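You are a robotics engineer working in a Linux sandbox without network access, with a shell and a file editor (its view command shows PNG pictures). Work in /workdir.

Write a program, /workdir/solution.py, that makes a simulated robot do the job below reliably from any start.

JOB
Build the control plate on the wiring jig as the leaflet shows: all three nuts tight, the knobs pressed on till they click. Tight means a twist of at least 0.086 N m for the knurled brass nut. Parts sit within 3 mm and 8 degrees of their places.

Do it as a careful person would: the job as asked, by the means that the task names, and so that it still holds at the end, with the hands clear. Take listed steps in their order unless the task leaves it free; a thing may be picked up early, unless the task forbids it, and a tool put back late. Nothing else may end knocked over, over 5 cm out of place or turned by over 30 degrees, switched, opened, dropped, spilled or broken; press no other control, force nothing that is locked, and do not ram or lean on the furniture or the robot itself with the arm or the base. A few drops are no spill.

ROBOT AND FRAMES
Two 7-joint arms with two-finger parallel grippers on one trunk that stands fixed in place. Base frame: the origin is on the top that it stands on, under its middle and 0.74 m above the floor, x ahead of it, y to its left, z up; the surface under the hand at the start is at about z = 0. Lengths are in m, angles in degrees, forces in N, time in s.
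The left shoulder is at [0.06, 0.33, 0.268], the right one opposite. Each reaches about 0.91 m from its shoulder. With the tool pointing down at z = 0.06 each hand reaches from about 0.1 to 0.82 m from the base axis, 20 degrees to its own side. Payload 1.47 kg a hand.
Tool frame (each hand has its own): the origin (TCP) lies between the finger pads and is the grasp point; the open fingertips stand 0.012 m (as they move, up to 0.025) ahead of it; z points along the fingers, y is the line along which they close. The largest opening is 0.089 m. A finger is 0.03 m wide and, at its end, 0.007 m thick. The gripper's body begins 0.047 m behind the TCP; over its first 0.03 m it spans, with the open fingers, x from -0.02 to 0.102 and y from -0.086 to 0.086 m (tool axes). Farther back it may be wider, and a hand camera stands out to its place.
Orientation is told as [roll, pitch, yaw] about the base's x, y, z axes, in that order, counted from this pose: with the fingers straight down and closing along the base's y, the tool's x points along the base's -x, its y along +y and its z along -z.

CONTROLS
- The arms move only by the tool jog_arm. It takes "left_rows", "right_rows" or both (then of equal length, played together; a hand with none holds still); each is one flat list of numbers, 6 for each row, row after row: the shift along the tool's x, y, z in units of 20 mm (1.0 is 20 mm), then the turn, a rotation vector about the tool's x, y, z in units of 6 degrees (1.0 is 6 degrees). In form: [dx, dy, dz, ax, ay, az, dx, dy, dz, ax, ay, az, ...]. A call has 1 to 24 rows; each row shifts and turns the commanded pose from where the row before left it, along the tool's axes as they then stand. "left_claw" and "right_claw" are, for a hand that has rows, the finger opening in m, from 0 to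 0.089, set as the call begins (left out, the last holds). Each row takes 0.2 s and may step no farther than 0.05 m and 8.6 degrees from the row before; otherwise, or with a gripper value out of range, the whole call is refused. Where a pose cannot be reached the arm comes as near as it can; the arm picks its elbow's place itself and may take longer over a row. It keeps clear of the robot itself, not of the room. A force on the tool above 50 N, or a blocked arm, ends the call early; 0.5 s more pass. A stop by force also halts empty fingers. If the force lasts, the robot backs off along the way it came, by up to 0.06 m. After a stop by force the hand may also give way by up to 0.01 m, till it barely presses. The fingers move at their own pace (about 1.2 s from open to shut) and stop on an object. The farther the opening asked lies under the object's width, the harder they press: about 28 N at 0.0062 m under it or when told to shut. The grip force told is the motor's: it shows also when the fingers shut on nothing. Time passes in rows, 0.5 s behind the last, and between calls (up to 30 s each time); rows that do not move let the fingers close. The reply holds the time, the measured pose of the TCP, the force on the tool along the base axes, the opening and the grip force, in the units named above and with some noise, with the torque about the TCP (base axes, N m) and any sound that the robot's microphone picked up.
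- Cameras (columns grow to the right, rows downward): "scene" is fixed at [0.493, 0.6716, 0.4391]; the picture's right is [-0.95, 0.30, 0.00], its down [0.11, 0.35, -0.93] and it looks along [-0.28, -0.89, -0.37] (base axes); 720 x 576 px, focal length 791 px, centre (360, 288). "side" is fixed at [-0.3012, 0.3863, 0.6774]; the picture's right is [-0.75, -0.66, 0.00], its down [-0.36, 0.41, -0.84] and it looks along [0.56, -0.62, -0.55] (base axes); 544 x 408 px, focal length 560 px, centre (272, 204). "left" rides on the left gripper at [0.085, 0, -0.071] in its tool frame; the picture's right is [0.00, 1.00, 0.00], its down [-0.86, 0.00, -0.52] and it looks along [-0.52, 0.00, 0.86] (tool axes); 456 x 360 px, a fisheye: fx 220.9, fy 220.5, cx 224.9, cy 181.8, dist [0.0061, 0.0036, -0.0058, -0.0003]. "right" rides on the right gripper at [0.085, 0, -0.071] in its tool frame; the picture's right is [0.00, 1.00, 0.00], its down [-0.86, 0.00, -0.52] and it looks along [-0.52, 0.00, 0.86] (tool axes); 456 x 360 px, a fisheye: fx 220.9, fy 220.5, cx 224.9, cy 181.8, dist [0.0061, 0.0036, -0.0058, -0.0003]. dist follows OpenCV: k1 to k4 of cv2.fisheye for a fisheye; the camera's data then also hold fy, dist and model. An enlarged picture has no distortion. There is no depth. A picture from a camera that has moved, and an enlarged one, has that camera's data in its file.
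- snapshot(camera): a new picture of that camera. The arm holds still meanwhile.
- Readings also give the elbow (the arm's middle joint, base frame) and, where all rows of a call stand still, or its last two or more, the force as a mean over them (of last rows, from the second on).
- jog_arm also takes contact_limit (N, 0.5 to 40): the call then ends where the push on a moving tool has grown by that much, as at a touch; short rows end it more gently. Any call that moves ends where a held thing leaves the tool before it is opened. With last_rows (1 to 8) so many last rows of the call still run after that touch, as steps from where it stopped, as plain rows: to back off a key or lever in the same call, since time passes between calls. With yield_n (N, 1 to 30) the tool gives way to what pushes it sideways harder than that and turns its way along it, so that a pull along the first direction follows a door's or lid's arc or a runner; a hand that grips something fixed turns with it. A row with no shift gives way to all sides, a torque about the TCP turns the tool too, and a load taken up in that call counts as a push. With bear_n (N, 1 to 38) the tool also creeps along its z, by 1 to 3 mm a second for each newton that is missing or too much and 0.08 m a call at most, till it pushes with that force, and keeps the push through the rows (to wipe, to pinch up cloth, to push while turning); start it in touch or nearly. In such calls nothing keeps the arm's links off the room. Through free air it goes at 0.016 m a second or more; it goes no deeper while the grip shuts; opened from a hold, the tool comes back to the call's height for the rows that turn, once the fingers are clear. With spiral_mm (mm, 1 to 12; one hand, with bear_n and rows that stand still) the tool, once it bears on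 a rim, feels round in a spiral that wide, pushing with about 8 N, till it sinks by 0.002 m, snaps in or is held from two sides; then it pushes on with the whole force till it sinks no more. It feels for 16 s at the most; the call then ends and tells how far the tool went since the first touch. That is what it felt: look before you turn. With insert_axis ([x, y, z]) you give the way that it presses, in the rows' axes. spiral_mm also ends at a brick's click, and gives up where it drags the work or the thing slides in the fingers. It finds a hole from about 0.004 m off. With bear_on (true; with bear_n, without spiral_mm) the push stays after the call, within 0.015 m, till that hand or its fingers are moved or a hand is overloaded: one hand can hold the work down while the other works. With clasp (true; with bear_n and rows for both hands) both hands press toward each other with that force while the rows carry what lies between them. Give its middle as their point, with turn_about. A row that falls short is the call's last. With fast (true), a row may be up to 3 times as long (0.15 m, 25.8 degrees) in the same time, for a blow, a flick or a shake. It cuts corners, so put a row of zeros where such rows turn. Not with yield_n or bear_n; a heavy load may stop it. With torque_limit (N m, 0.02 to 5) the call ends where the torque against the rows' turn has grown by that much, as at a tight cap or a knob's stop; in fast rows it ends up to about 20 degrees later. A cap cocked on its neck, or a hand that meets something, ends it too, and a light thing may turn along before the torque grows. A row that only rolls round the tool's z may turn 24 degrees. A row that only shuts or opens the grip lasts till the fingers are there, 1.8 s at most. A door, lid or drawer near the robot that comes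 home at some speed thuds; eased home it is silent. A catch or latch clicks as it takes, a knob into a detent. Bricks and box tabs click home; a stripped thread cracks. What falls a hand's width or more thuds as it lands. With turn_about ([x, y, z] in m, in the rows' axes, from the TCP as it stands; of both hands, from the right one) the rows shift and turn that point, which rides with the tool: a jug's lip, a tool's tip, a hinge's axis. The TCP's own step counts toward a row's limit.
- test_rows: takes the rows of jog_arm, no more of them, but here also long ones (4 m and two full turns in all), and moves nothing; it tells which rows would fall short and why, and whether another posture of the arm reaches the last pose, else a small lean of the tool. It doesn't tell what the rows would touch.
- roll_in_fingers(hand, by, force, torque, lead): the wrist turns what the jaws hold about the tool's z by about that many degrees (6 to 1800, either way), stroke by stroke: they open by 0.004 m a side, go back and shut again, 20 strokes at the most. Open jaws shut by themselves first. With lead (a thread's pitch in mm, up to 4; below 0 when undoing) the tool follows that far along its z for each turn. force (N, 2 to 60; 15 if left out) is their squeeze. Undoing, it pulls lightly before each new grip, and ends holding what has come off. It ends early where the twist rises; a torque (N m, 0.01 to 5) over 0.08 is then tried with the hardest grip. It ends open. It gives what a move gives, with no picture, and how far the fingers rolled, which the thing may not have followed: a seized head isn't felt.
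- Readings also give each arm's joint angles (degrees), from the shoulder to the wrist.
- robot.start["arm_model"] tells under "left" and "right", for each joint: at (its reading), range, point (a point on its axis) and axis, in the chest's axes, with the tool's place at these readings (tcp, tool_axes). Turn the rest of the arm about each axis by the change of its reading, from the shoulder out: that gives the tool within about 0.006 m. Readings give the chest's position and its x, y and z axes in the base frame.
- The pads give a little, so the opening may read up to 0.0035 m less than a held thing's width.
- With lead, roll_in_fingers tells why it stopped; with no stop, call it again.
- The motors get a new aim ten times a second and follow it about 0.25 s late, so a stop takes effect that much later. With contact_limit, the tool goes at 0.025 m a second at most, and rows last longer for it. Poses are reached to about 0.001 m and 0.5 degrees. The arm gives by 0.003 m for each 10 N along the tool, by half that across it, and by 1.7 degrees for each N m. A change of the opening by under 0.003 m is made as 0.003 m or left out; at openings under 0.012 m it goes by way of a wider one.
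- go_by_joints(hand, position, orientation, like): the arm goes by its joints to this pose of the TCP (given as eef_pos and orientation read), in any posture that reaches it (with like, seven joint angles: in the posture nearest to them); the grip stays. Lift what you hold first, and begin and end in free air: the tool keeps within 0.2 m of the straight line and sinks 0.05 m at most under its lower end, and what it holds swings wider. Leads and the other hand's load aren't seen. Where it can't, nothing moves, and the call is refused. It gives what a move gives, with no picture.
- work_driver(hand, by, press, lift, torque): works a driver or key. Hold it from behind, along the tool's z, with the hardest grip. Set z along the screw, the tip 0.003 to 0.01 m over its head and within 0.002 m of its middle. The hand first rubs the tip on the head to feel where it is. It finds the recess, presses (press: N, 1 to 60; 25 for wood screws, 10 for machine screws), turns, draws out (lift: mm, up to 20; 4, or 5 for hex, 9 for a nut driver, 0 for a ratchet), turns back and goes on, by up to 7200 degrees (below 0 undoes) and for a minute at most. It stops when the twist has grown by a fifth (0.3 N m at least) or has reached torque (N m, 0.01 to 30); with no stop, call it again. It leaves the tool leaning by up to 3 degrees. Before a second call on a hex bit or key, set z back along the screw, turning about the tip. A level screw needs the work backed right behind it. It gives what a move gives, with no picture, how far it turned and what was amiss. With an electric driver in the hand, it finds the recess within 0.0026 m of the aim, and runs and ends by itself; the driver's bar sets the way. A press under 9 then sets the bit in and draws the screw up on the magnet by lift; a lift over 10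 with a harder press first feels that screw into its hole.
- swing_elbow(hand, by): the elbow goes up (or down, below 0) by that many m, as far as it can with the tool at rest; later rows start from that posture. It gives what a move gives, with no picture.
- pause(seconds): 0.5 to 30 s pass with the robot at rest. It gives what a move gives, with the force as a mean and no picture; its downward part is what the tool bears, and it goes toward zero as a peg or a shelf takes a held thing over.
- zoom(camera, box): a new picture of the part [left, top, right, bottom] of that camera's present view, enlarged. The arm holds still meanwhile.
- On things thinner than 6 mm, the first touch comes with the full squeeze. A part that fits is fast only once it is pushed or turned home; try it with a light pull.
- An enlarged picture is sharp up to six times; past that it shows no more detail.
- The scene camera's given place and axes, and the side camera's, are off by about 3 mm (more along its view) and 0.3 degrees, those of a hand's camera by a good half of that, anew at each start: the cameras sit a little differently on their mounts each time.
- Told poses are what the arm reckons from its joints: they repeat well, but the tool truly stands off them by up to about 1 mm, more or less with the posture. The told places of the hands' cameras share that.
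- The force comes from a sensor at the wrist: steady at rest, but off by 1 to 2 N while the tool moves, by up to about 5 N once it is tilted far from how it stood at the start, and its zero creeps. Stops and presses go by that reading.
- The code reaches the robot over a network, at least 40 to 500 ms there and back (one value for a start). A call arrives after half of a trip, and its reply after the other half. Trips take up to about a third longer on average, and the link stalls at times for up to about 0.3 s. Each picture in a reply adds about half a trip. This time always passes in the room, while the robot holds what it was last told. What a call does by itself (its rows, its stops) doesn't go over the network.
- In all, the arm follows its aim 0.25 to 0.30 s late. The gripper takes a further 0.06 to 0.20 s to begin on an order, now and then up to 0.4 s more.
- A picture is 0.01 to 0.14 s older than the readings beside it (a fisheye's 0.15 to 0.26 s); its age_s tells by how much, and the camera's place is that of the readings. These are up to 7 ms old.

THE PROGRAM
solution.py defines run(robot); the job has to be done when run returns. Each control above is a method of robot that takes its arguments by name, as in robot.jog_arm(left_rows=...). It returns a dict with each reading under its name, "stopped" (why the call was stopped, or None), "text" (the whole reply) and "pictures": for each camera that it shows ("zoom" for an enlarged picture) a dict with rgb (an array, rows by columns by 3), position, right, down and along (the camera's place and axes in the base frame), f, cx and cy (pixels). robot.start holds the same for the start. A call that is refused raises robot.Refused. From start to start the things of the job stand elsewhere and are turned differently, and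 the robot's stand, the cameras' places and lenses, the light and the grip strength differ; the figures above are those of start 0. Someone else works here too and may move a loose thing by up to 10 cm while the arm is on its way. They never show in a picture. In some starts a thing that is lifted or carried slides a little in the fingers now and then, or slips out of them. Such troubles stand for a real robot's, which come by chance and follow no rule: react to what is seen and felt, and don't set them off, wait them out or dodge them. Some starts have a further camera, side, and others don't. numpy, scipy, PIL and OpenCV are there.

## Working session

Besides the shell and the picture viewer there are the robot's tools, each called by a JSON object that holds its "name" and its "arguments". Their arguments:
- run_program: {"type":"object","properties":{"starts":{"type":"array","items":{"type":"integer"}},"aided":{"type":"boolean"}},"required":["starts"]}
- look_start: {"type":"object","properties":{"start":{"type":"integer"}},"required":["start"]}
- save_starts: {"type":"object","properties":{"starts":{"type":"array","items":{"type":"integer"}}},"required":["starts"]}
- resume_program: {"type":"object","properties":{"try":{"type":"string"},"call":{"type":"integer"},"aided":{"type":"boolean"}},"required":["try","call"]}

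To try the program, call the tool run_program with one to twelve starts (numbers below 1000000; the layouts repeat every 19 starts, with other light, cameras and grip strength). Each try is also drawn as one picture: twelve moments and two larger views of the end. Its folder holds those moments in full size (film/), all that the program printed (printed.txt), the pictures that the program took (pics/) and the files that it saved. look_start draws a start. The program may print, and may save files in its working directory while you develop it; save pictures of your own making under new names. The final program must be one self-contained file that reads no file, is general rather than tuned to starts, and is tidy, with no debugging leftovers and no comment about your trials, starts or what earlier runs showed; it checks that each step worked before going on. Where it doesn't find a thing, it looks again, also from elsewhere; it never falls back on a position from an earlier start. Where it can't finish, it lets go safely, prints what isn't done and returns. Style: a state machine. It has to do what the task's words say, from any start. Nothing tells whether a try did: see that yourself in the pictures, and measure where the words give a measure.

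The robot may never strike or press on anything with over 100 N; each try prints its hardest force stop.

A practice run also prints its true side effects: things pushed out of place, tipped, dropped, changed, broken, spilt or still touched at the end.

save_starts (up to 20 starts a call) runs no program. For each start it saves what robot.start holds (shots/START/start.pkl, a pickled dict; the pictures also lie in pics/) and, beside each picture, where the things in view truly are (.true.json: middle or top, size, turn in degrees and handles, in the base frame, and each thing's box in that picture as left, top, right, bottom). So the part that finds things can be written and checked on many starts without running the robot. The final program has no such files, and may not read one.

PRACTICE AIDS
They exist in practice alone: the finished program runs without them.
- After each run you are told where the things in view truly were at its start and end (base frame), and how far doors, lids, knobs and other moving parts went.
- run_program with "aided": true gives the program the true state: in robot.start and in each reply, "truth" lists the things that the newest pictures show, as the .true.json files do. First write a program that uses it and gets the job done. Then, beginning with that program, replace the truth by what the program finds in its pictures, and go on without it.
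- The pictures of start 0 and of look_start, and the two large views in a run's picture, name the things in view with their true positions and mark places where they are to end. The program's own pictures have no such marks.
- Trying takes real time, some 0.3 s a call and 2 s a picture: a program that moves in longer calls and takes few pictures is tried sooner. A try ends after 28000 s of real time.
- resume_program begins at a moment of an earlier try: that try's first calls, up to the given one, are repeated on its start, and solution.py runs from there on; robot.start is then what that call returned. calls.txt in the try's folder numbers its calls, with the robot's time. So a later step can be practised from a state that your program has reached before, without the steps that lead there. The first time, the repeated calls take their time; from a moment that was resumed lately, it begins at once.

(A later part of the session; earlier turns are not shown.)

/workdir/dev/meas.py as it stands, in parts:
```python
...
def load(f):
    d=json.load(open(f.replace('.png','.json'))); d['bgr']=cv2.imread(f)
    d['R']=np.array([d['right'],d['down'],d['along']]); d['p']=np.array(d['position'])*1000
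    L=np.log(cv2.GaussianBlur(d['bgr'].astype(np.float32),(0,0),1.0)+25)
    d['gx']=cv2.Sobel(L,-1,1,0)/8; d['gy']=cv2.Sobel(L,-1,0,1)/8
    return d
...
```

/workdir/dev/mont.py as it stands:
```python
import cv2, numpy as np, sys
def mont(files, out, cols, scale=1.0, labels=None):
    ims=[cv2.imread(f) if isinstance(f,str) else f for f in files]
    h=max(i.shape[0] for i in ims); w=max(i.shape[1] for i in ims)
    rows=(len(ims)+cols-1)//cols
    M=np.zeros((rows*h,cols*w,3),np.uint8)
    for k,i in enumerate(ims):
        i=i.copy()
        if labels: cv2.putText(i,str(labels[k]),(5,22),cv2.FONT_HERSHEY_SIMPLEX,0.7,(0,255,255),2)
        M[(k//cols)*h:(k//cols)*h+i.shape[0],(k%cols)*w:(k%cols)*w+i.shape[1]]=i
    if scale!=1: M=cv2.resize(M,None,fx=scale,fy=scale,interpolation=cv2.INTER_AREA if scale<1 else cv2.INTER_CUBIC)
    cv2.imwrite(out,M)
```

```bash
cd /workdir; ls; ls dev runs view; wc -l dev/*.py
```

```text
dev
pics
runs
shots
solution.py
start0
view
dev:
__pycache__
kin.py
lib0.py
m_jig.py
m_pot.py
m_rest.py
meas.py
mont.py
tab.py
topdown.py

runs:
002_start0
003_start0
004_start0
005_start0
006_start0
007_start0
008_start13
009_start0
010_start0

view:
m1.png
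m2.png
   28 dev/kin.py
   77 dev/lib0.py
   17 dev/m_jig.py
   21 dev/m_pot.py
   23 dev/m_rest.py
   68 dev/meas.py
   12 dev/mont.py
   15 dev/tab.py
   13 dev/topdown.py
  274 total
```

```bash
cd /workdir; cat dev/lib0.py dev/kin.py dev/meas.py
```

```text
import numpy as np, cv2
from scipy.spatial.transform import Rotation as Rot
R0=np.diag([-1.,1,-1])
def ori(rpy): return Rot.from_euler('xyz',rpy,degrees=True).as_matrix()@R0
def rpy(R): return Rot.from_matrix(R@R0).as_euler('xyz',degrees=True)
def down(yaw,tilt=0): return Rot.from_euler('z',yaw,degrees=True).as_matrix()@Rot.from_euler('y',tilt,degrees=True).as_matrix()@R0
def rows_between(p0,R0_,p1,R1,step=0.035,turn=7.5):
    w=Rot.from_matrix(R0_.T@R1).as_rotvec()
    n=max(1,int(np.ceil(np.linalg.norm(p1-p0)/step)),int(np.ceil(np.degrees(np.linalg.norm(w))/turn)))
    rows=[];R=R0_
    for i in range(n):
        rows.append(list(R.T@(p1-p0)/n/0.02)+list(np.degrees(w)/n/6))
        R=R@Rot.from_rotvec(w/n).as_matrix()
    return rows
def project(pic,P):
    P=np.asarray(P,float)
    d=P-pic['position']; x=d@pic['right']; y=d@pic['down']; z=d@pic['along']
    if pic.get('model')=='fisheye':
        r=np.hypot(x,y); t=np.arctan2(r,z); k=pic['dist']
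        s=t*(1+k[0]*t**2+k[1]*t**4+k[2]*t**6+k[3]*t**8)/np.maximum(r,1e-9)
        return np.stack([pic['cx']+pic['f']*x*s,pic['cy']+pic['fy']*y*s],-1)
    return np.stack([pic['cx']+pic['f']*x/z,pic['cy']+pic['f']*y/z],-1)
CAMR=np.array([[0,1,0],[-0.8553,0,-0.5183],[-0.5183,0,0.8553]])
class Bot:
    def __init__(s,robot): s.r=robot; s.last=robot.start; s.cam0=dict(robot.start.get('pictures',{}))
    def pose(s,h): return np.array(s.last[h+'_eef_pos']),ori(s.last[h+'_orientation'])
    def jog(s,h,rows,claw=None,**kw):
        for i in range(0,len(rows),24):
            a={h+'_rows':[float(v) for r in rows[i:i+24] for v in r]}
            if claw is not None: a[h+'_claw']=claw
            s.last=s.r.jog_arm(**a,**kw)
            if s.last['stopped']: print('STOP',s.last['stopped']); break
        return s.last
    def move(s,h,p,R,claw=None,step=0.035,**kw):
        p0,R_=s.pose(h)
        return s.jog(h,rows_between(p0,R_,np.array(p,float),R,step),claw,**kw)
    def grip(s,h,w): return s.jog(h,[[0]*6],w)
    def state(s,h):
        l=s.last; return f"{h} p={l[h+'_eef_pos']} o={l[h+'_orientation']} F={l[h+'_force']} T={l[h+'_ft_torque']} w={l[h+'_width']} g={l[h+'_finger_force']} t={l['clock']}"
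    def cam(s,h):
        if h not in ('left','right'): return s.cam0[h]
        p,R=s.pose(h)
        return dict(position=p+R@[0.085,0,-0.071],right=R@CAMR[0],down=R@CAMR[1],along=R@CAMR[2],f=220.9,fy=220.5,cx=224.9,cy=181.8,dist=[0.0061,0.0036,-0.0058,-0.0003],model='fisheye')
    def look(s,h,P,rad):
        c=s.cam(h); u=project(c,P); r=rad/np.linalg.norm(np.array(P)-c['position'])*c['f']
        return s.r.zoom(camera=h,box=[float(u[0]-r),float(u[1]-r),float(u[0]+r),float(u[1]+r)])['pictures']['zoom']
class Bot2(Bot):
    def __init__(s,robot):
        super().__init__(robot); s.cmd={h:s.pose(h) for h in ('left','right')}
    def sync(s,h): s.cmd[h]=s.pose(h)
    def move(s,h,p,R,claw=None,step=0.035,settle=0,**kw):
        p0,R_=s.cmd[h]; p=np.array(p,float)
        r=s.jog(h,rows_between(p0,R_,p,R,step)+[[0]*6]*settle,claw,**kw)
        s.cmd[h]=(p,R)
        e,a=s.err(h)
        if r['stopped'] or np.linalg.norm(e)>2 or np.linalg.norm(a)>1: s.sync(h); print('sync',e,a)
        return r
    def err(s,h):
        p,R=s.pose(h); return np.round((p-s.cmd[h][0])*1000,1),np.round(np.degrees(Rot.from_matrix(R@s.cmd[h][1].T).as_rotvec()),2)
    def view(s,h,P,yaw,tilt,dist,rad):
        R=down(yaw,tilt); cam=np.array(P)-dist*(R@CAMR[2]); s.move(h,cam-R@[0.085,0,-0.071],R,settle=2); print('view',s.err(h))
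        return s.look(h,P,rad)
class Bot3(Bot2):
    def joints(s,h,q):
        from kin import Kin
        import pickle
        K=Kin(pickle.load(open('/workdir/shots/0/start.pkl','rb'))['arm_model'][h])
        p,R,_,_=K.fk(q); r=s.r.go_by_joints(hand=h,position=list(map(float,p)),orientation=list(map(float,rpy(R))),like=q); s.last=r; s.sync(h); print(h,q,np.round(p,3),r[h+'_joint angles'],r['clock'],r['stopped'])
    def fine(s,h,p,R,n=4,gain=0.7):
        p=np.array(p,float); s.move(h,p,R,settle=1); out=[]
        for i in range(n):
            e=s.pose(h)[0]-p; out.append(np.round(e*1000,1).tolist())
            if np.linalg.norm(e[:2])<0.00025: break
            s.move(h,s.cmd[h][0]-gain*e,R,settle=1)
        print('fine',out,np.round((s.pose(h)[0]-p)*1000,1))
    def extra(s):
        return [l for l in s.last['text'].split('\n') if not l.startswith(('left_','right_','chest','clock','left joints','right joints'))]
import numpy as np,pickle
from scipy.spatial.transform import Rotation as Rot
from lib0 import *
class Kin:
    def __init__(s,m,chest=(0,0,0.268)):
        s.at=np.array(m['at']);s.lim=np.array(m['range']);s.pt=np.array(m['point'])+chest;s.ax=np.array(m['axis']);s.ax/=np.linalg.norm(s.ax,axis=1)[:,None]
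        s.tcp=np.array(m['tcp'])+chest;s.R=np.array(m['tool_axes']).T
    def fk(s,q):
        R=np.eye(3);t=np.zeros(3);P=[];A=[]
        for i in range(7):
            p=R@s.pt[i]+t;a=R@s.ax[i];P.append(p);A.append(a)
            M=Rot.from_rotvec(a*np.radians(q[i]-s.at[i])).as_matrix();R=M@R;t=M@(t-p)+p
        return R@s.tcp+t,R@s.R,np.array(P),np.array(A)
    def ik(s,p,R,q,pref=None,n=80):
        q=np.array(q,float)
        for _ in range(n):
            x,Rx,P,A=s.fk(q);e=np.r_[p-x,0.3*Rot.from_matrix(R@Rx.T).as_rotvec()]
            J=np.vstack([np.cross(A,x-P).T,0.3*A.T]);Ji=J.T@np.linalg.inv(J@J.T+1e-5*np.eye(6));d=np.degrees(Ji@e)
            if pref is not None: d+=(np.eye(7)-Ji@J)@(np.array([0,0,-q[2],0,-q[4],0,0])*0.3)
            q=np.clip(q+d*min(1,15/max(abs(d).max(),1e-9)),s.lim[:,0],s.lim[:,1])
        return q,np.linalg.norm(e)
if __name__=='__main__':
    d=pickle.load(open('../shots/0/start.pkl','rb')); np.set_printoptions(precision=3,suppress=True,linewidth=150)
    K={h:Kin(d['arm_model'][h]) for h in('left','right')}
    print(K['left'].fk([35.1,-2.3,15.5,161.1,1.7,21.2,-130.9])[0])
    for h in K:
        for q in ([0,0,0,90,0,90,0],[30,0,0,90,0,90,0],[0,-60,0,150,0,90,0],[0,-40,0,160,0,60,0],[0,0,0,181,0,0,0]):
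            x,R,P,A=K[h].fk(q);print(h,q,x,rpy(R),'elbow',P[3],'wrist',P[5])
"""Dimension measuring by multi-view edge fitting (development only)."""
import numpy as np, cv2, json, glob
from scipy.spatial.transform import Rotation as Rot
from scipy.optimize import least_squares
from scipy.ndimage import map_coordinates
from mont import mont
CAMR=np.array([[0,1,0],[-0.8553,0,-0.5183],[-0.5183,0,0.8553]])
def load(f):
    d=json.load(open(f.replace('.png','.json'))); d['bgr']=cv2.imread(f)
    d['R']=np.array([d['right'],d['down'],d['along']]); d['p']=np.array(d['position'])*1000
    L=np.log(cv2.GaussianBlur(d['bgr'].astype(np.float32),(0,0),1.0)+25)
    d['gx']=cv2.Sobel(L,-1,1,0)/8; d['gy']=cv2.Sobel(L,-1,0,1)/8
    return d
def cam(v,he):
    R=Rot.from_rotvec(np.radians(he[3:])).as_matrix()@v['R']
    return v['p']+v['R'].T@CAMR@he[:3],R
def proj(v,he,P):
    p,R=cam(v,he); q=(P-p)@R.T
    return np.stack([v['cx']-.5+v['f']*q[:,0]/q[:,2],v['cy']-.5+v['f']*q[:,1]/q[:,2]],1)
def circ(r,z,c=(0,0),a0=0,a1=360,n=40):
    a=np.radians(np.linspace(a0,a1,n,endpoint=False)+(a1-a0)/n/2)
    return np.stack([c[0]+r*np.cos(a),c[1]+r*np.sin(a),z+0*a],1),np.stack([-np.sin(a),np.cos(a),0*a],1)
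def seg(a,b,n=10):
    a=np.array(a,float);b=np.array(b,float);t=(np.arange(n)+.5)[:,None]/n
    return a+t*(b-a),np.tile((b-a)/np.linalg.norm(b-a),(n,1))
def sil(r,z0,z1,eye,n=6):
    d=np.hypot(*eye[:2]); a=np.arctan2(eye[1],eye[0]); b=np.arccos(min(1,r/d))
    return [seg([r*np.cos(a+s*b),r*np.sin(a+s*b),z0],[r*np.cos(a+s*b),r*np.sin(a+s*b),z1],n) for s in(-1,1)]
def hidden(P,eye,solids):
    t=np.linspace(0.25,40,160)[None,:,None]; d=eye-P; d/=np.linalg.norm(d,axis=1)[:,None]
    Q=P[:,None]+t*d[:,None]; H=np.zeros(len(P),bool); e=0.12
    for s in solids:
        if len(s)==3: H|=((np.hypot(Q[...,0],Q[...,1])<s[0]-e)&(Q[...,2]>s[1]+e)&(Q[...,2]<s[2]-e)).any(1)
        else: H|=((Q>np.array(s[0])+e)&(Q<np.array(s[1])-e)).all(2).any(1)
    return H
def solve(views,model,par,sig,sched=(14,8,5,3,2,2),draw='../view/m1.png',cols=4):
    names=list(sig); x0=np.array([par[k] for k in names],float); S=np.array([sig[k] for k in names]); x=x0.copy()
    def get(x,i):
        v=views[i]; d=dict(par); d.update(zip(names,x)); he=np.array([d.get('he%d'%k,0) for k in range(6)],float)
        R=Rot.from_euler('z',d['yaw'],degrees=True).as_matrix(); t=np.array([d['x']+d.get('dx%d'%i,0),d['y']+d.get('dy%d'%i,0),d.get('z',0)+d.get('dz%d'%i,0)])
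        eye=R.T@(cam(v,he)[0]-t); E,solids=model(d,eye)
        P=np.concatenate([e[0] for e in E]);T=np.concatenate([e[1] for e in E])
        return P,T,R,t,he,eye,solids
    for reach in sched:
        C=[]
        for i,v in enumerate(views):
            P,T,R,t,he,eye,solids=get(x,i); u=proj(v,he,P@R.T+t); n=proj(v,he,(P+T*.1)@R.T+t)-u; ln=np.linalg.norm(n,axis=1); n=np.stack([-n[:,1],n[:,0]],1)/ln[:,None]
            ok=~hidden(P,eye,solids)&(u>5).all(1)&(u<v['bgr'].shape[1::-1]-np.array(5)).all(1)
            s=np.arange(-reach,reach+.01,.25); q=u[:,None]+s[None,:,None]*n[:,None]; mx,my=q[...,0].astype(np.float32),q[...,1].astype(np.float32)
            g=np.linalg.norm(cv2.remap(v['gx'],mx,my,cv2.INTER_CUBIC)*n[:,0,None,None]+cv2.remap(v['gy'],mx,my,cv2.INTER_CUBIC)*n[:,1,None,None],axis=2)
            pk=np.zeros_like(g); pk[:,1:-1]=np.where((g[:,1:-1]>=g[:,:-2])&(g[:,1:-1]>=g[:,2:]),g[:,1:-1],0)
            k=np.argmax(np.sqrt(pk)*np.exp(-.5*(s/reach*1.2)**2),1); m=pk[np.arange(len(k)),k]
            C.append((u+s[k][:,None]*n,n,ok*np.clip((m-0.02)/0.04,0,1),ok))
        def res(x):
            o=[]
            for i,v in enumerate(views):
                P,T,R,t,he,eye,_=get(x,i); q,n,w,_=C[i]; o.append(((proj(v,he,P@R.T+t)-q)*n).sum(1)*w)
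            r=np.concatenate(o); c=max(reach/4,.5); return np.concatenate([np.sign(r)*c*np.sqrt(np.log1p((r/c)**2)),(x-x0)/S*2])
        x=least_squares(res,x,x_scale=S,max_nfev=8,diff_step=None).x
    r=res(x); print('rms',np.sqrt((r**2).sum()/sum((c[2]>0).sum() for c in C)))
    ims=[]
    for i,v in enumerate(views):
        P,T,R,t,he,eye,solids=get(x,i); u=proj(v,he,P@R.T+t); im=v['bgr'].copy()
        for a,ok,w in zip(u,C[i][3],C[i][2]):
            if ok: cv2.circle(im,(int(a[0]*16),int(a[1]*16)),16,(0,255,0) if w>0 else (0,0,255),-1,cv2.LINE_AA,4)
        ims.append(im)
    mont(ims[:8],draw,cols)
    d=dict(par); d.update(zip(names,x)); print({k:round(float(d[k]),2) for k in names}); return d
```

View /workdir/start0/pics/000_scene.png

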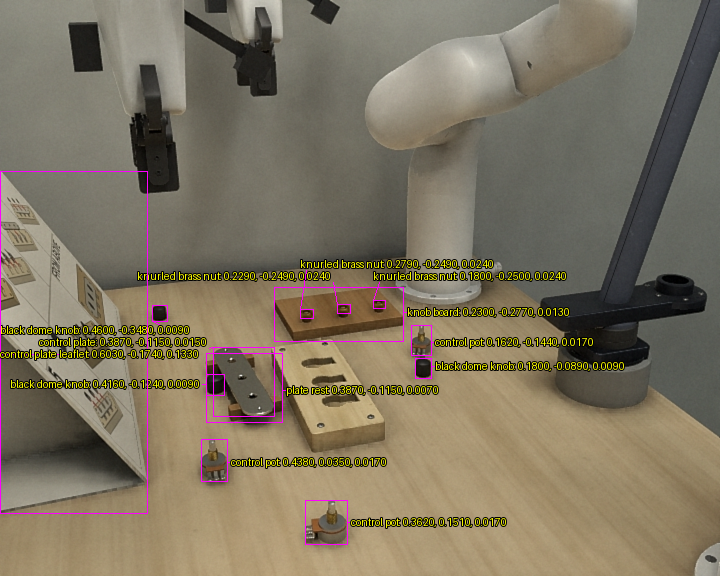

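```bash
cd /workdir; cat dev/m_jig.py dev/m_pot.py dev/m_rest.py dev/tab.py dev/mont.py dev/topdown.py; cat solution.py; python3 dev/tab.py 0 1 2 3
```

```text
from meas import *
V=[load(f) for f in sorted(glob.glob('../runs/004_start0/pics/*_zoom.png'))]+[load(f) for f in sorted(glob.glob('../runs/005_start0/pics/*_zoom.png'))[-16:]]
def jig(d,eye):
    E=[];H=d['H'];h=H-d['ch'];a=np.degrees(np.arcsin(d['sw']/d['r'])); x0=d['r']*np.cos(np.radians(a))
    for k in(-1,0,1):
        y=k*d['pitch']; E+=[circ(d['r'],h,(0,y),a+3,357-a),seg([x0+1,y-d['sw'],h],[d['sl']-1,y-d['sw'],h]),seg([x0+1,y+d['sw'],h],[d['sl']-1,y+d['sw'],h]),seg([d['sl'],y-d['sw']+1,h],[d['sl'],y+d['sw']-1,h])]
    for sx in(-1,1):
        E+=[seg([sx*d['W']+d['ox'],-90,H],[sx*d['W']+d['ox'],90,H],30),seg([-30,sx*d['L'],H],[30,sx*d['L'],H],14)]
        for sy in(-1,1): E.append(circ(d['sr'],H+d['sz'],(sx*d['sx']+d['ox'],sy*d['sy']),n=20))
    return E,[]
par=dict(x=307,y=-66,yaw=180,H=22,ch=0.7,r=12.5,sw=9,sl=25,pitch=45,W=38,L=100,ox=0,sx=26,sy=88,sr=4,sz=0.3,**{'he%d'%k:0 for k in range(6)})
d=solve([V[1],V[5],V[9]],jig,par,dict(x=10,y=10,yaw=3,H=3),sched=(14,8,5,3))
sig=dict(x=10,y=10,yaw=3,H=3,r=1,sw=1,sl=2,pitch=2,W=2,L=2,ox=1,sx=2,sy=2,sr=1,he0=2,he1=2,he2=2,he3=.2,he4=.2,he5=.2)
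d=solve([V[1],V[5],V[9],V[0],V[12],V[16],V[20],V[24]],jig,d,sig,sched=(6,4,3,2))
for i in range(len(V)):
    for a in 'xyz': d['d%s%d'%(a,i)]=0; sig['d%s%d'%(a,i)]=0.15
d=solve(V,jig,d,sig,sched=(8,5,3,2))
from meas import *
import sys
L=lambda *n:[load('../runs/005_start0/pics/%03d_zoom.png'%i) for i in n]
he=dict(zip(['he%d'%k for k in range(6)],[2.4,-0.44,-1.53,-0.15,-0.13,0.04]))
V=L(48,51,53,56,58,61,63)
def pot(d,eye):
    E=[circ(d['rb'],0.2),circ(d['rr'],d['z1']),circ(d['rr'],d['z2']),circ(d['rt'],d['z3']),circ(d['ru'],d['z3'],n=16),circ(d['ru'],d['z4'],n=16),circ(d['rs']-d['cs'],d['z5'],n=16)]
    E+=sil(d['rb'],1,d['z1']-1,eye)+sil(d['ru'],d['z3']+1,d['z4']-1,eye)+sil(d['rs'],d['z4']+1,d['z5']-1,eye)
    w,l=d['tw'],d['tl']
    E+=[seg([10.5,s*w,d['z2']],[l,s*w,d['z2']],6) for s in(-1,1)]+[seg([l,-w,d['z2']],[l,w,d['z2']],12)]
    for k in(-1,0,1):
        y=k*d['lp'];h=d['lw']
        E+=[seg([d['ll'],y-h,d['lz']],[d['ll'],y+h,d['lz']],4)]+[seg([l+.5,y+s*h,d['lz']],[d['ll'],y+s*h,d['lz']],4) for s in(-1,1)]
    return E,[(d['rb'],0,d['z1']),(d['rr'],d['z1'],d['z2']),(d['rt'],d['z2'],d['z3']),(d['ru'],0,d['z4']),(d['rs'],0,d['z5']-.6),([0,-w,d['z1']],[l,w,d['z2']])]
par=dict(x=362,y=151,yaw=-9,rb=12,rr=12.1,z1=10,z2=11.5,rt=11.5,z3=13.5,ru=4.75,z4=23,rs=3,cs=.6,z5=34,tw=8,tl=17,lp=5.8,lw=1.7,ll=22.5,lz=4,**he)
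par['x']=357
d=solve(V,pot,par,dict(x=10,y=10,yaw=5),sched=(20,14,8,5))
sig=dict(x=1,y=1,yaw=1,rb=.5,rr=.5,z1=1,z2=1,rt=.5,z3=1,ru=.5,z4=1,rs=.5,cs=.3,z5=1,tw=1,tl=1,lp=.5,lw=.5,ll=1,lz=2)
for i in range(len(V)):
    for a in 'xyz': d['d%s%d'%(a,i)]=0; sig['d%s%d'%(a,i)]=0.1
d=solve(V,pot,d,sig,sched=(10,8,6,4,3,2))
from meas import *
L=lambda *n:[load('../runs/005_start0/pics/%03d_zoom.png'%i) for i in n]
he=dict(zip(['he%d'%k for k in range(6)],[2.4,-0.44,-0.8,-0.15,-0.13,0.04]))
def free(V,d,sig,s=.15):
    for i in range(len(V)):
        for a in 'xyz': d['d%s%d'%(a,i)]=0; sig['d%s%d'%(a,i)]=s
def nut(d,eye):
    return [circ(d['rt'],d['zt']),circ(d['ri'],d['zt']),circ(d['ro'],d['zb'])],[(d['ro']-.1,d['zb'],d['zt']-.3)]
V=L(75,77,80); par=dict(x=279,y=-249,yaw=0,rt=7.5,ri=4.5,ro=8,zt=27,zb=21,**he)
d=solve(V,nut,par,dict(x=5,y=5),sched=(30,20,14,8),draw='/tmp/a.png',cols=3); sig=dict(x=1,y=1,rt=.5,ri=.5,ro=.5,zt=1,zb=1);free(V,d,sig)
solve(V,nut,d,sig,sched=(10,8,5,3),draw='/tmp/a.png',cols=3)
def knob(d,eye):
    return [circ(d['rt'],d['zt']),circ(d['ro'],0.2)]+sil(d['ro'],1,14,eye),[(d['ro']-.3,0,d['zt']-1)]
V=L(67,70,72); par=dict(x=180,y=-89,yaw=0,rt=8.5,ro=9.2,zt=16,**he)
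d=solve(V,knob,par,dict(x=5,y=5),sched=(30,20,14,8),draw='/tmp/b.png',cols=3); sig=dict(x=1,y=1,rt=.5,ro=.5,zt=1);free(V,d,sig)
solve(V,knob,d,sig,sched=(10,8,5,3),draw='/tmp/b.png',cols=3)
def plate(d,eye):
    z=d['zt'];l=d['L']-d['w']
    return [circ(d['rh'],z,(k*d['pitch'],0),n=24) for k in(-1,0,1)]+[circ(d['rs'],z,(k*d['ps'],0),n=12) for k in(-1,1)]+[circ(d['w'],z,(l,0),-90,90),circ(d['w'],z,(-l,0),90,270)]+[seg([-l,s*d['w'],z],[l,s*d['w'],z],40) for s in(-1,1)],[]
V=L(83,84,88,89,92,93); par=dict(x=387,y=-115,yaw=95,zt=16.5,L=83,w=17,rh=5.2,rs=2,ps=74,pitch=45,**he)
d=solve(V,plate,par,dict(x=5,y=5,yaw=2),sched=(14,8,5),draw='/tmp/c.png',cols=3); sig=dict(x=1,y=1,yaw=1,zt=1,L=1,w=1,rh=.5,rs=.5,ps=2,pitch=1);free(V,d,sig)
solve(V,plate,d,sig,sched=(10,8,5,3,2),draw='/tmp/c.png',cols=3)
cv2.imwrite('../view/m1.png',cv2.resize(np.vstack([cv2.imread('/tmp/%s.png'%k) for k in 'abc']),None,fx=.8,fy=.8,interpolation=cv2.INTER_AREA))
import json,glob,pickle,sys
def truth(s):
    T={}
    for f in glob.glob(f'/workdir/shots/{s}/pics/*.true.json'):
        for t in json.load(open(f))['things']:
            T[(t['name'],tuple(t['centre']))]=t
    return [T[k] for k in sorted(T)]
if __name__=='__main__':
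  for s in map(int,sys.argv[1:]):
    T=truth(s)
    print('==',s)
    for n in ['black dome knob','control pot','control plate','knob board','control plate leaflet']:
        print('   ',n[:22].ljust(22),' | '.join(f"{t['centre']} y{t['yaw']:.0f} t{t['tilt']}" for t in T if t['name']==n))
    o=set(t['name'] for t in T)-{'black dome knob','control pot','control plate','knob board','control plate leaflet','knurled brass nut','plate rest','pole piece'}
    if o: print('    other',o)
import cv2, numpy as np, sys
def mont(files, out, cols, scale=1.0, labels=None):
    ims=[cv2.imread(f) if isinstance(f,str) else f for f in files]
    h=max(i.shape[0] for i in ims); w=max(i.shape[1] for i in ims)
    rows=(len(ims)+cols-1)//cols
    M=np.zeros((rows*h,cols*w,3),np.uint8)
    for k,i in enumerate(ims):
        i=i.copy()
        if labels: cv2.putText(i,str(labels[k]),(5,22),cv2.FONT_HERSHEY_SIMPLEX,0.7,(0,255,255),2)
        M[(k//cols)*h:(k//cols)*h+i.shape[0],(k%cols)*w:(k%cols)*w+i.shape[1]]=i
    if scale!=1: M=cv2.resize(M,None,fx=scale,fy=scale,interpolation=cv2.INTER_AREA if scale<1 else cv2.INTER_CUBIC)
    cv2.imwrite(out,M)
import pickle,sys,numpy as np,cv2
from lib0 import project
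from mont import mont
out=[];L=[]
for s in map(int,sys.argv[2:]):
    d=pickle.load(open(f'../shots/{s}/start.pkl','rb')); p=d['pictures'][sys.argv[1]]
    xs=np.arange(0.8,-0.2,-0.0025); ys=np.arange(0.3,-0.8,-0.0025)
    X,Y=np.meshgrid(xs,ys,indexing='ij'); u=project(p,np.stack([X,Y,0*X],-1)).astype(np.float32)
    im=cv2.remap(p['rgb'][...,::-1].copy(),u[...,0],u[...,1],cv2.INTER_LINEAR)
    for y in (-0.4,-0.5,-0.6): c=int((0.3-y)/0.0025); im[::4,c]=(0,0,255)
    for x in (0,0.5): c=int((0.8-x)/0.0025); im[c,::4]=(0,0,255)
    out.append(im);L.append(s)
mont(out,'../view/m1.png',4,1,L)
import sys; sys.path.insert(0,'/workdir/dev')
from lib0 import *
def run(robot):
    b=Bot3(robot); h='right'
    b.move('left',[0.3,0.5,0.35],down(60)); print(b.last['left_joint angles'])
    b.move(h,[0.32,-0.2,0.14],down(-90),claw=0.03); print(b.last['right_joint angles'])
    p0,R_=b.cmd[h]
    def seg(p,R,p1,R1): return [list(R.T@(p1-p)/0.02)+list(np.degrees(Rot.from_matrix(R.T@R1).as_rotvec())/6)]
    why={}
    for x,y,z in [(0.186,-0.331,0.003),(0.124,-0.217,0.003),(0.18,-0.25,0.02),(0.208,-0.36,0.02),(0.113,-0.164,0.003),(0.229,-0.249,0.02)]:
        hd=np.degrees(np.arctan2(y+0.33,x-0.06)); print((x,y),'heading',round(hd))
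        for rel,sgn in ((-50,1),(-25,1),(-140,-1),(-180,-1),(-220,-1),(-335,1),(-310,1)):
            o=''
            for tilt in (0,10,20,30,40):
                if sgn<0 and tilt>25: continue
                yaw=hd+rel; R=down(yaw,sgn*tilt); G=np.array([x,y,z+0.003])-R[:,2]*0.025; A=G+[0,0,0.06]
                Rm=down((yaw-90)/2)
                rows=seg(p0,R_,p0,Rm)+seg(p0,Rm,p0,R)+seg(p0,R,A,R)+seg(A,R,G,R)
                r=robot.test_rows(right_rows=[float(v) for q in rows for v in q]); ok=r['text'].startswith('every'); o+=('%4d'%tilt if ok else '   .')
                if not ok: k=r['text'].split('(')[1].split(';')[0][7:]; why[k]=why.get(k,0)+1; o=o[:-2]+str(list(why).index(k))+'.'
            print('   ',rel,o)
    print(why)
== 0
    black dome knob        [0.18, -0.089, 0.009] y29 t0 | [0.416, -0.124, 0.009] y-134 t0 | [0.46, -0.348, 0.009] y-23 t0
    control pot            [0.162, -0.144, 0.017] y150 t0 | [0.362, 0.151, 0.017] y81 t0 | [0.438, 0.035, 0.017] y178 t0
    control plate          [0.387, -0.115, 0.015] y-85 t0
    knob board             [0.23, -0.277, 0.013] y-89 t0
    control plate leaflet  [0.603, -0.174, 0.133] y-88 t0
== 1
    black dome knob        [0.227, -0.285, 0.023] y-147 t0 | [0.246, -0.135, 0.009] y102 t0 | [0.428, 0.036, 0.009] y29 t180
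    control pot            [0.104, 0.114, 0.017] y-168 t0 | [0.274, 0.169, 0.017] y87 t0 | [0.378, 0.194, 0.017] y52 t0
    control plate          [0.4, -0.093, 0.015] y-82 t0
    knob board             [0.226, -0.278, 0.013] y-93 t0
    control plate leaflet  [0.61, -0.045, 0.133] y-94 t0
== 2
    black dome knob        [0.168, -0.081, 0.009] y-66 t0 | [0.415, -0.391, 0.009] y142 t0 | [0.422, 0.011, 0.009] y149 t90
    control pot            [0.189, 0.064, 0.017] y96 t0 | [0.28, 0.113, 0.017] y-38 t0 | [0.351, 0.098, 0.017] y17 t0
    control plate          [0.401, -0.08, 0.015] y-97 t0
    knob board             [0.24, -0.267, 0.013] y-118 t0
    control plate leaflet  [0.583, -0.059, 0.133] y-91 t0
== 3
    black dome knob        [0.183, -0.271, 0.009] y71 t0 | [0.37, -0.042, 0.009] y-160 t0 | [0.376, 0.064, 0.009] y150 t0
    control pot            [0.285, 0.051, 0.017] y150 t0 | [0.294, 0.17, 0.017] y45 t0 | [0.386, 0.171, 0.017] y-154 t0
    control plate          [0.41, -0.025, 0.015] y-67 t0
    knob board             [0.347, -0.311, 0.013] y-88 t0
    control plate leaflet  [0.596, -0.051, 0.133] y-95 t0
```

```bash
cd /workdir; python3 - <<'E'
import pickle,numpy as np,json
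d=pickle.load(open('shots/0/start.pkl','rb'))
print(d.keys())
print(json.dumps(d['arm_model']))
print(d['text'] if 'text' in d else '')
print({k:(v if k!='rgb' else v.shape) for k,v in d['pictures']['left'].items()})
for s in range(19):
    d=pickle.load(open(f'shots/{s}/start.pkl','rb'))
    print(s,d['left_eef_pos'],d['left_orientation'],d['left_joint angles'],d['right_eef_pos'],d['right_joint angles'],d['chest position'],list(d['pictures']))
E
```

```text
dict_keys(['stopped', 'text', 'clock', 'left_eef_pos', 'left_orientation', 'left_force', 'left_ft_torque', 'left_width', 'left_finger_force', 'left_joint angles', 'left_elbow', 'right_eef_pos', 'right_orientation', 'right_force', 'right_ft_torque', 'right_width', 'right_finger_force', 'right_joint angles', 'right_elbow', 'chest position', 'chest axes', 'pictures', 'arm_model'])
{"left": {"at": [33.94, 12.41, 9.14, 92.9, -2.05, 74.85, -136.58], "range": [[-175.0, 175.0], [-116.0, 118.0], [-175.0, 175.0], [-3.0, 181.0], [-175.0, 175.0], [-95.0, 178.0], [-175.0, 175.0]], "point": [[0.06, 0.33, 0.0], [0.06, 0.33, 0.0], [0.1122, 0.2949, 0.2862], [0.1496, 0.2597, 0.2751], [0.4064, 0.0206, 0.2603], [0.4064, 0.0206, 0.2603], [0.4616, -0.0316, 0.1633]], "axis": [[0.0, 0.0, -1.0], [0.5583, 0.8296, 0.0], [-0.1782, 0.12, -0.9767], [0.6799, 0.7325, -0.0341], [-0.7014, 0.6632, 0.2613], [0.6871, 0.7266, 0.0003], [-0.0003, -0.0002, 1.0]], "slides": [false, false, false, false, false, false, false], "tcp": [0.4617, -0.0316, 0.0135], "tool_axes": [[-1.0, -0.0003, -0.0003], [-0.0003, 1.0, 0.0002], [0.0003, 0.0002, -1.0]]}, "right": {"at": [-65.6, -62.99, 35.26, 137.82, 31.36, 98.78, 137.48], "range": [[-175.0, 175.0], [-116.0, 118.0], [-175.0, 175.0], [-3.0, 181.0], [-175.0, 175.0], [-95.0, 178.0], [-175.0, 175.0]], "point": [[0.06, -0.33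, 0.0], [0.06, -0.33, 0.0], [-0.0478, -0.0923, 0.1331], [-0.0122, -0.0975, 0.1713], [0.2572, -0.2897, 0.2887], [0.2572, -0.2897, 0.2887], [0.3132, -0.3411, 0.1917]], "axis": [[0.0, 0.0, 1.0], [0.9107, 0.413, 0.0], [-0.368, 0.8114, 0.4542], [0.6354, 0.576, -0.5143], [0.7285, -0.668, 0.1519], [0.6758, 0.7371, 0.0], [-0.0005, 0.0005, -1.0]], "slides": [false, false, false, false, false, false, false], "tcp": [0.3131, -0.341, 0.0419], "tool_axes": [[-1.0, -0.0001, 0.0005], [-0.0001, 1.0, 0.0005], [-0.0005, 0.0005, -1.0]]}}
clock: 0.0
left_eef_pos: [0.4616, -0.0314, 0.2816]
left_orientation: [0.0, 0.0, 0.0]
left_force: [0.0, 0.0, 0.0]
left_ft_torque: [0.0, 0.0, 0.0]
left_width: 0.0889
left_finger_force: 0.1
left_joint angles: [33.9, 12.4, 9.1, 92.9, -2.0, 74.8, -136.6]
left_elbow: [0.1488, 0.2602, 0.5428]
right_eef_pos: [0.3131, -0.3409, 0.3098]
right_orientation: [0.0, 0.0, 0.0]
right_force: [0.0, 0.0, 0.0]
right_ft_torque: [0.0, 0.0, 0.0]
right_width: 0.0889
right_finger_force: 0.1
right_joint angles: [-65.6, -63.0, 35.3, 137.8, 31.4, 98.8, 137.5]
right_elbow: [-0.012, -0.097, 0.4389]
chest position: [-0.0, -0.0, 0.268]
chest axes: [[1.0, 0.0004, 0.0], [-0.0004, 1.0, 0.0], [0.0, 0.0, 1.0]]
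{'position': array([ 0.3774, -0.031 ,  0.3514]), 'right': array([ 1.e-04,  1.e+00, -0.e+00]), 'down': array([ 8.553e-01, -1.000e-04,  5.183e-01]), 'along': array([ 5.183e-01, -1.000e-04, -8.553e-01]), 'f': 220.9, 'cx': 224.9, 'cy': 181.8, 'fy': 220.5, 'dist': array([ 0.0061,  0.0036, -0.0058, -0.0003]), 'model': 'fisheye', 'age_s': 0.174, 'rgb': (360, 456, 3)}
0 [0.4616, -0.0314, 0.2816] [0.0, 0.0, 0.0] [33.9, 12.4, 9.1, 92.9, -2.0, 74.8, -136.6] [0.3131, -0.3409, 0.3098] [-65.6, -63.0, 35.3, 137.8, 31.4, 98.8, 137.5] [-0.0, -0.0, 0.268] ['scene', 'right', 'left', 'side']
1 [0.5127, 0.0333, 0.2414] [0.0, 0.0, 0.1] [10.4, 14.5, 25.8, 98.1, -6.7, 68.9, -142.1] [0.3687, -0.3922, 0.3247] [-54.3, -39.2, 30.3, 129.7, 18.6, 85.6, 148.5] [0.0001, -0.0001, 0.2681] ['scene', 'right', 'left', 'side']
2 [0.3897, 0.0375, 0.3187] [0.0, 0.0, 0.1] [35.2, -7.5, 5.9, 110.2, 0.8, 77.4, -139.0] [0.4812, -0.4093, 0.2895] [-60.8, -14.3, 45.1, 117.0, 10.6, 73.4, 160.4] [0.0001, 0.0001, 0.2682] ['scene', 'right', 'left', 'side']
3 [0.3902, 0.0303, 0.3273] [0.0, 0.0, 0.0] [35.7, -6.5, 6.2, 107.7, 0.7, 78.7, -138.4] [0.3694, -0.3856, 0.3072] [-88.4, -61.6, 46.4, 129.6, 40.2, 99.5, 126.0] [0.0001, -0.0, 0.268] ['scene', 'right', 'left', 'side']
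4 [0.4606, 0.0483, 0.2508] [0.0, 0.0, 0.1] [25.5, 3.1, 9.8, 109.6, -0.6, 67.4, -144.3] [0.3961, -0.3404, 0.3403] [-54.6, -37.7, 37.0, 123.6, 21.6, 88.2, 155.5] [-0.0001, -0.0001, 0.2679] ['scene', 'right', 'left', 'side']
5 [0.4629, -0.0166, 0.3279] [0.0, 0.0, 0.0] [27.9, 11.0, 14.6, 87.4, -2.8, 82.0, -137.3] [0.3707, -0.3837, 0.3026] [-48.3, -37.8, 28.6, 133.3, 17.3, 81.4, 152.3] [0.0001, 0.0, 0.2679] ['scene', 'right', 'left', 'side']
6 [0.4623, 0.018, 0.3167] [0.0, 0.1, 0.1] [25.1, 6.1, 13.6, 95.3, -1.4, 78.9, -141.1] [0.402, -0.312, 0.2741] [-49.7, -37.7, 41.5, 133.4, 24.5, 77.7, 159.8] [-0.0001, -0.0001, 0.268] ['scene', 'right', 'left', 'side']
7 [0.459, -0.0622, 0.2555] [0.0, 0.0, 0.0] [32.8, 16.9, 13.8, 91.4, -4.2, 72.2, -132.7] [0.306, -0.3909, 0.2597] [-58.1, -55.4, 31.0, 147.5, 25.2, 84.3, 138.1] [-0.0002, 0.0002, 0.268] ['scene', 'right', 'left', 'side']
8 [0.4622, -0.0237, 0.3133] [0.0, 0.1, 0.1] [33.8, 11.4, 8.6, 88.9, -1.7, 79.8, -137.4] [0.3524, -0.3637, 0.3505] [-52.2, -43.3, 29.2, 127.4, 19.4, 91.9, 150.7] [0.0, -0.0001, 0.2683] ['scene', 'right', 'left', 'side']
9 [0.3872, -0.058, 0.3043] [0.0, 0.0, 0.0] [45.0, 5.5, 5.2, 97.8, -0.5, 76.7, -129.8] [0.4556, -0.487, 0.3357] [-67.5, -14.0, 40.2, 110.2, 9.2, 80.8, 150.4] [-0.0001, -0.0001, 0.268] ['scene', 'right', 'left', 'side']
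10 [0.4624, -0.0149, 0.3182] [0.0, 0.0, 0.0] [27.7, 10.4, 14.5, 89.7, -2.6, 80.2, -137.6] [0.2999, -0.3524, 0.2761] [-61.6, -64.2, 34.4, 145.4, 30.7, 93.7, 137.2] [0.0002, 0.0001, 0.2679] ['scene', 'right', 'left', 'side']
11 [0.3898, -0.0414, 0.2984] [-0.1, 0.1, 0.2] [43.8, 3.4, 4.7, 101.3, -0.2, 75.3, -131.3] [0.3096, -0.3912, 0.3278] [-62.1, -53.4, 28.6, 135.6, 22.6, 93.9, 137.6] [-0.0, 0.0, 0.2679] ['scene', 'right', 'left', 'side']
12 [0.4626, -0.015, 0.3001] [0.0, 0.0, 0.1] [28.4, 10.4, 13.6, 92.7, -2.5, 77.2, -137.6] [0.2767, -0.3704, 0.3334] [-60.8, -61.1, 25.6, 137.9, 22.6, 99.8, 136.3] [-0.0, 0.0001, 0.2679] ['scene', 'right', 'left', 'side']
13 [0.4887, -0.0354, 0.221] [0.0, 0.0, 0.0] [30.3, 18.6, 11.9, 94.6, -4.0, 67.2, -136.8] [0.2563, -0.3854, 0.2945] [-55.6, -63.6, 22.2, 147.0, 19.9, 94.5, 136.3] [-0.0002, -0.0001, 0.2681] ['scene', 'right', 'left', 'side']
14 [0.4624, -0.0181, 0.34] [0.0, 0.0, 0.2] [28.1, 11.3, 14.7, 85.0, -2.8, 84.1, -137.0] [0.3817, -0.4064, 0.351] [-58.0, -35.2, 31.3, 122.7, 17.5, 88.4, 147.9] [-0.0001, 0.0001, 0.2679] ['scene', 'right', 'left', 'side']
15 [0.5349, 0.0107, 0.2666] [0.1, -0.2, 0.0] [11.8, 20.9, 27.6, 86.0, -10.0, 75.5, -139.7] [0.3044, -0.3832, 0.3018] [-56.7, -54.7, 27.7, 141.0, 22.3, 90.3, 140.3] [0.0, -0.0001, 0.268] ['scene', 'right', 'left', 'side']
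16 [0.519, 0.0255, 0.3011] [0.0, 0.0, 0.0] [12.2, 15.7, 25.4, 86.8, -6.8, 79.1, -141.9] [0.3515, -0.3006, 0.2521] [-57.9, -57.9, 45.1, 142.2, 36.9, 87.0, 147.9] [-0.0001, 0.0002, 0.268] ['scene', 'right', 'left', 'side']
17 [0.5106, -0.0024, 0.3191] [-0.1, 0.0, 0.1] [19.3, 17.6, 21.3, 80.8, -6.3, 82.7, -139.4] [0.3112, -0.3422, 0.2848] [-60.1, -61.8, 35.3, 142.6, 30.4, 93.5, 140.6] [0.0, -0.0001, 0.2679] ['scene', 'right', 'left', 'side']
18 [0.4629, 0.0261, 0.2629] [0.0, -0.1, 0.2] [24.1, 5.6, 13.6, 104.7, -1.5, 69.8, -141.7] [0.4135, -0.3666, 0.2798] [-54.4, -32.5, 39.0, 130.9, 20.4, 76.2, 154.9] [0.0, -0.0001, 0.2678] ['scene', 'right', 'left', 'side']
```

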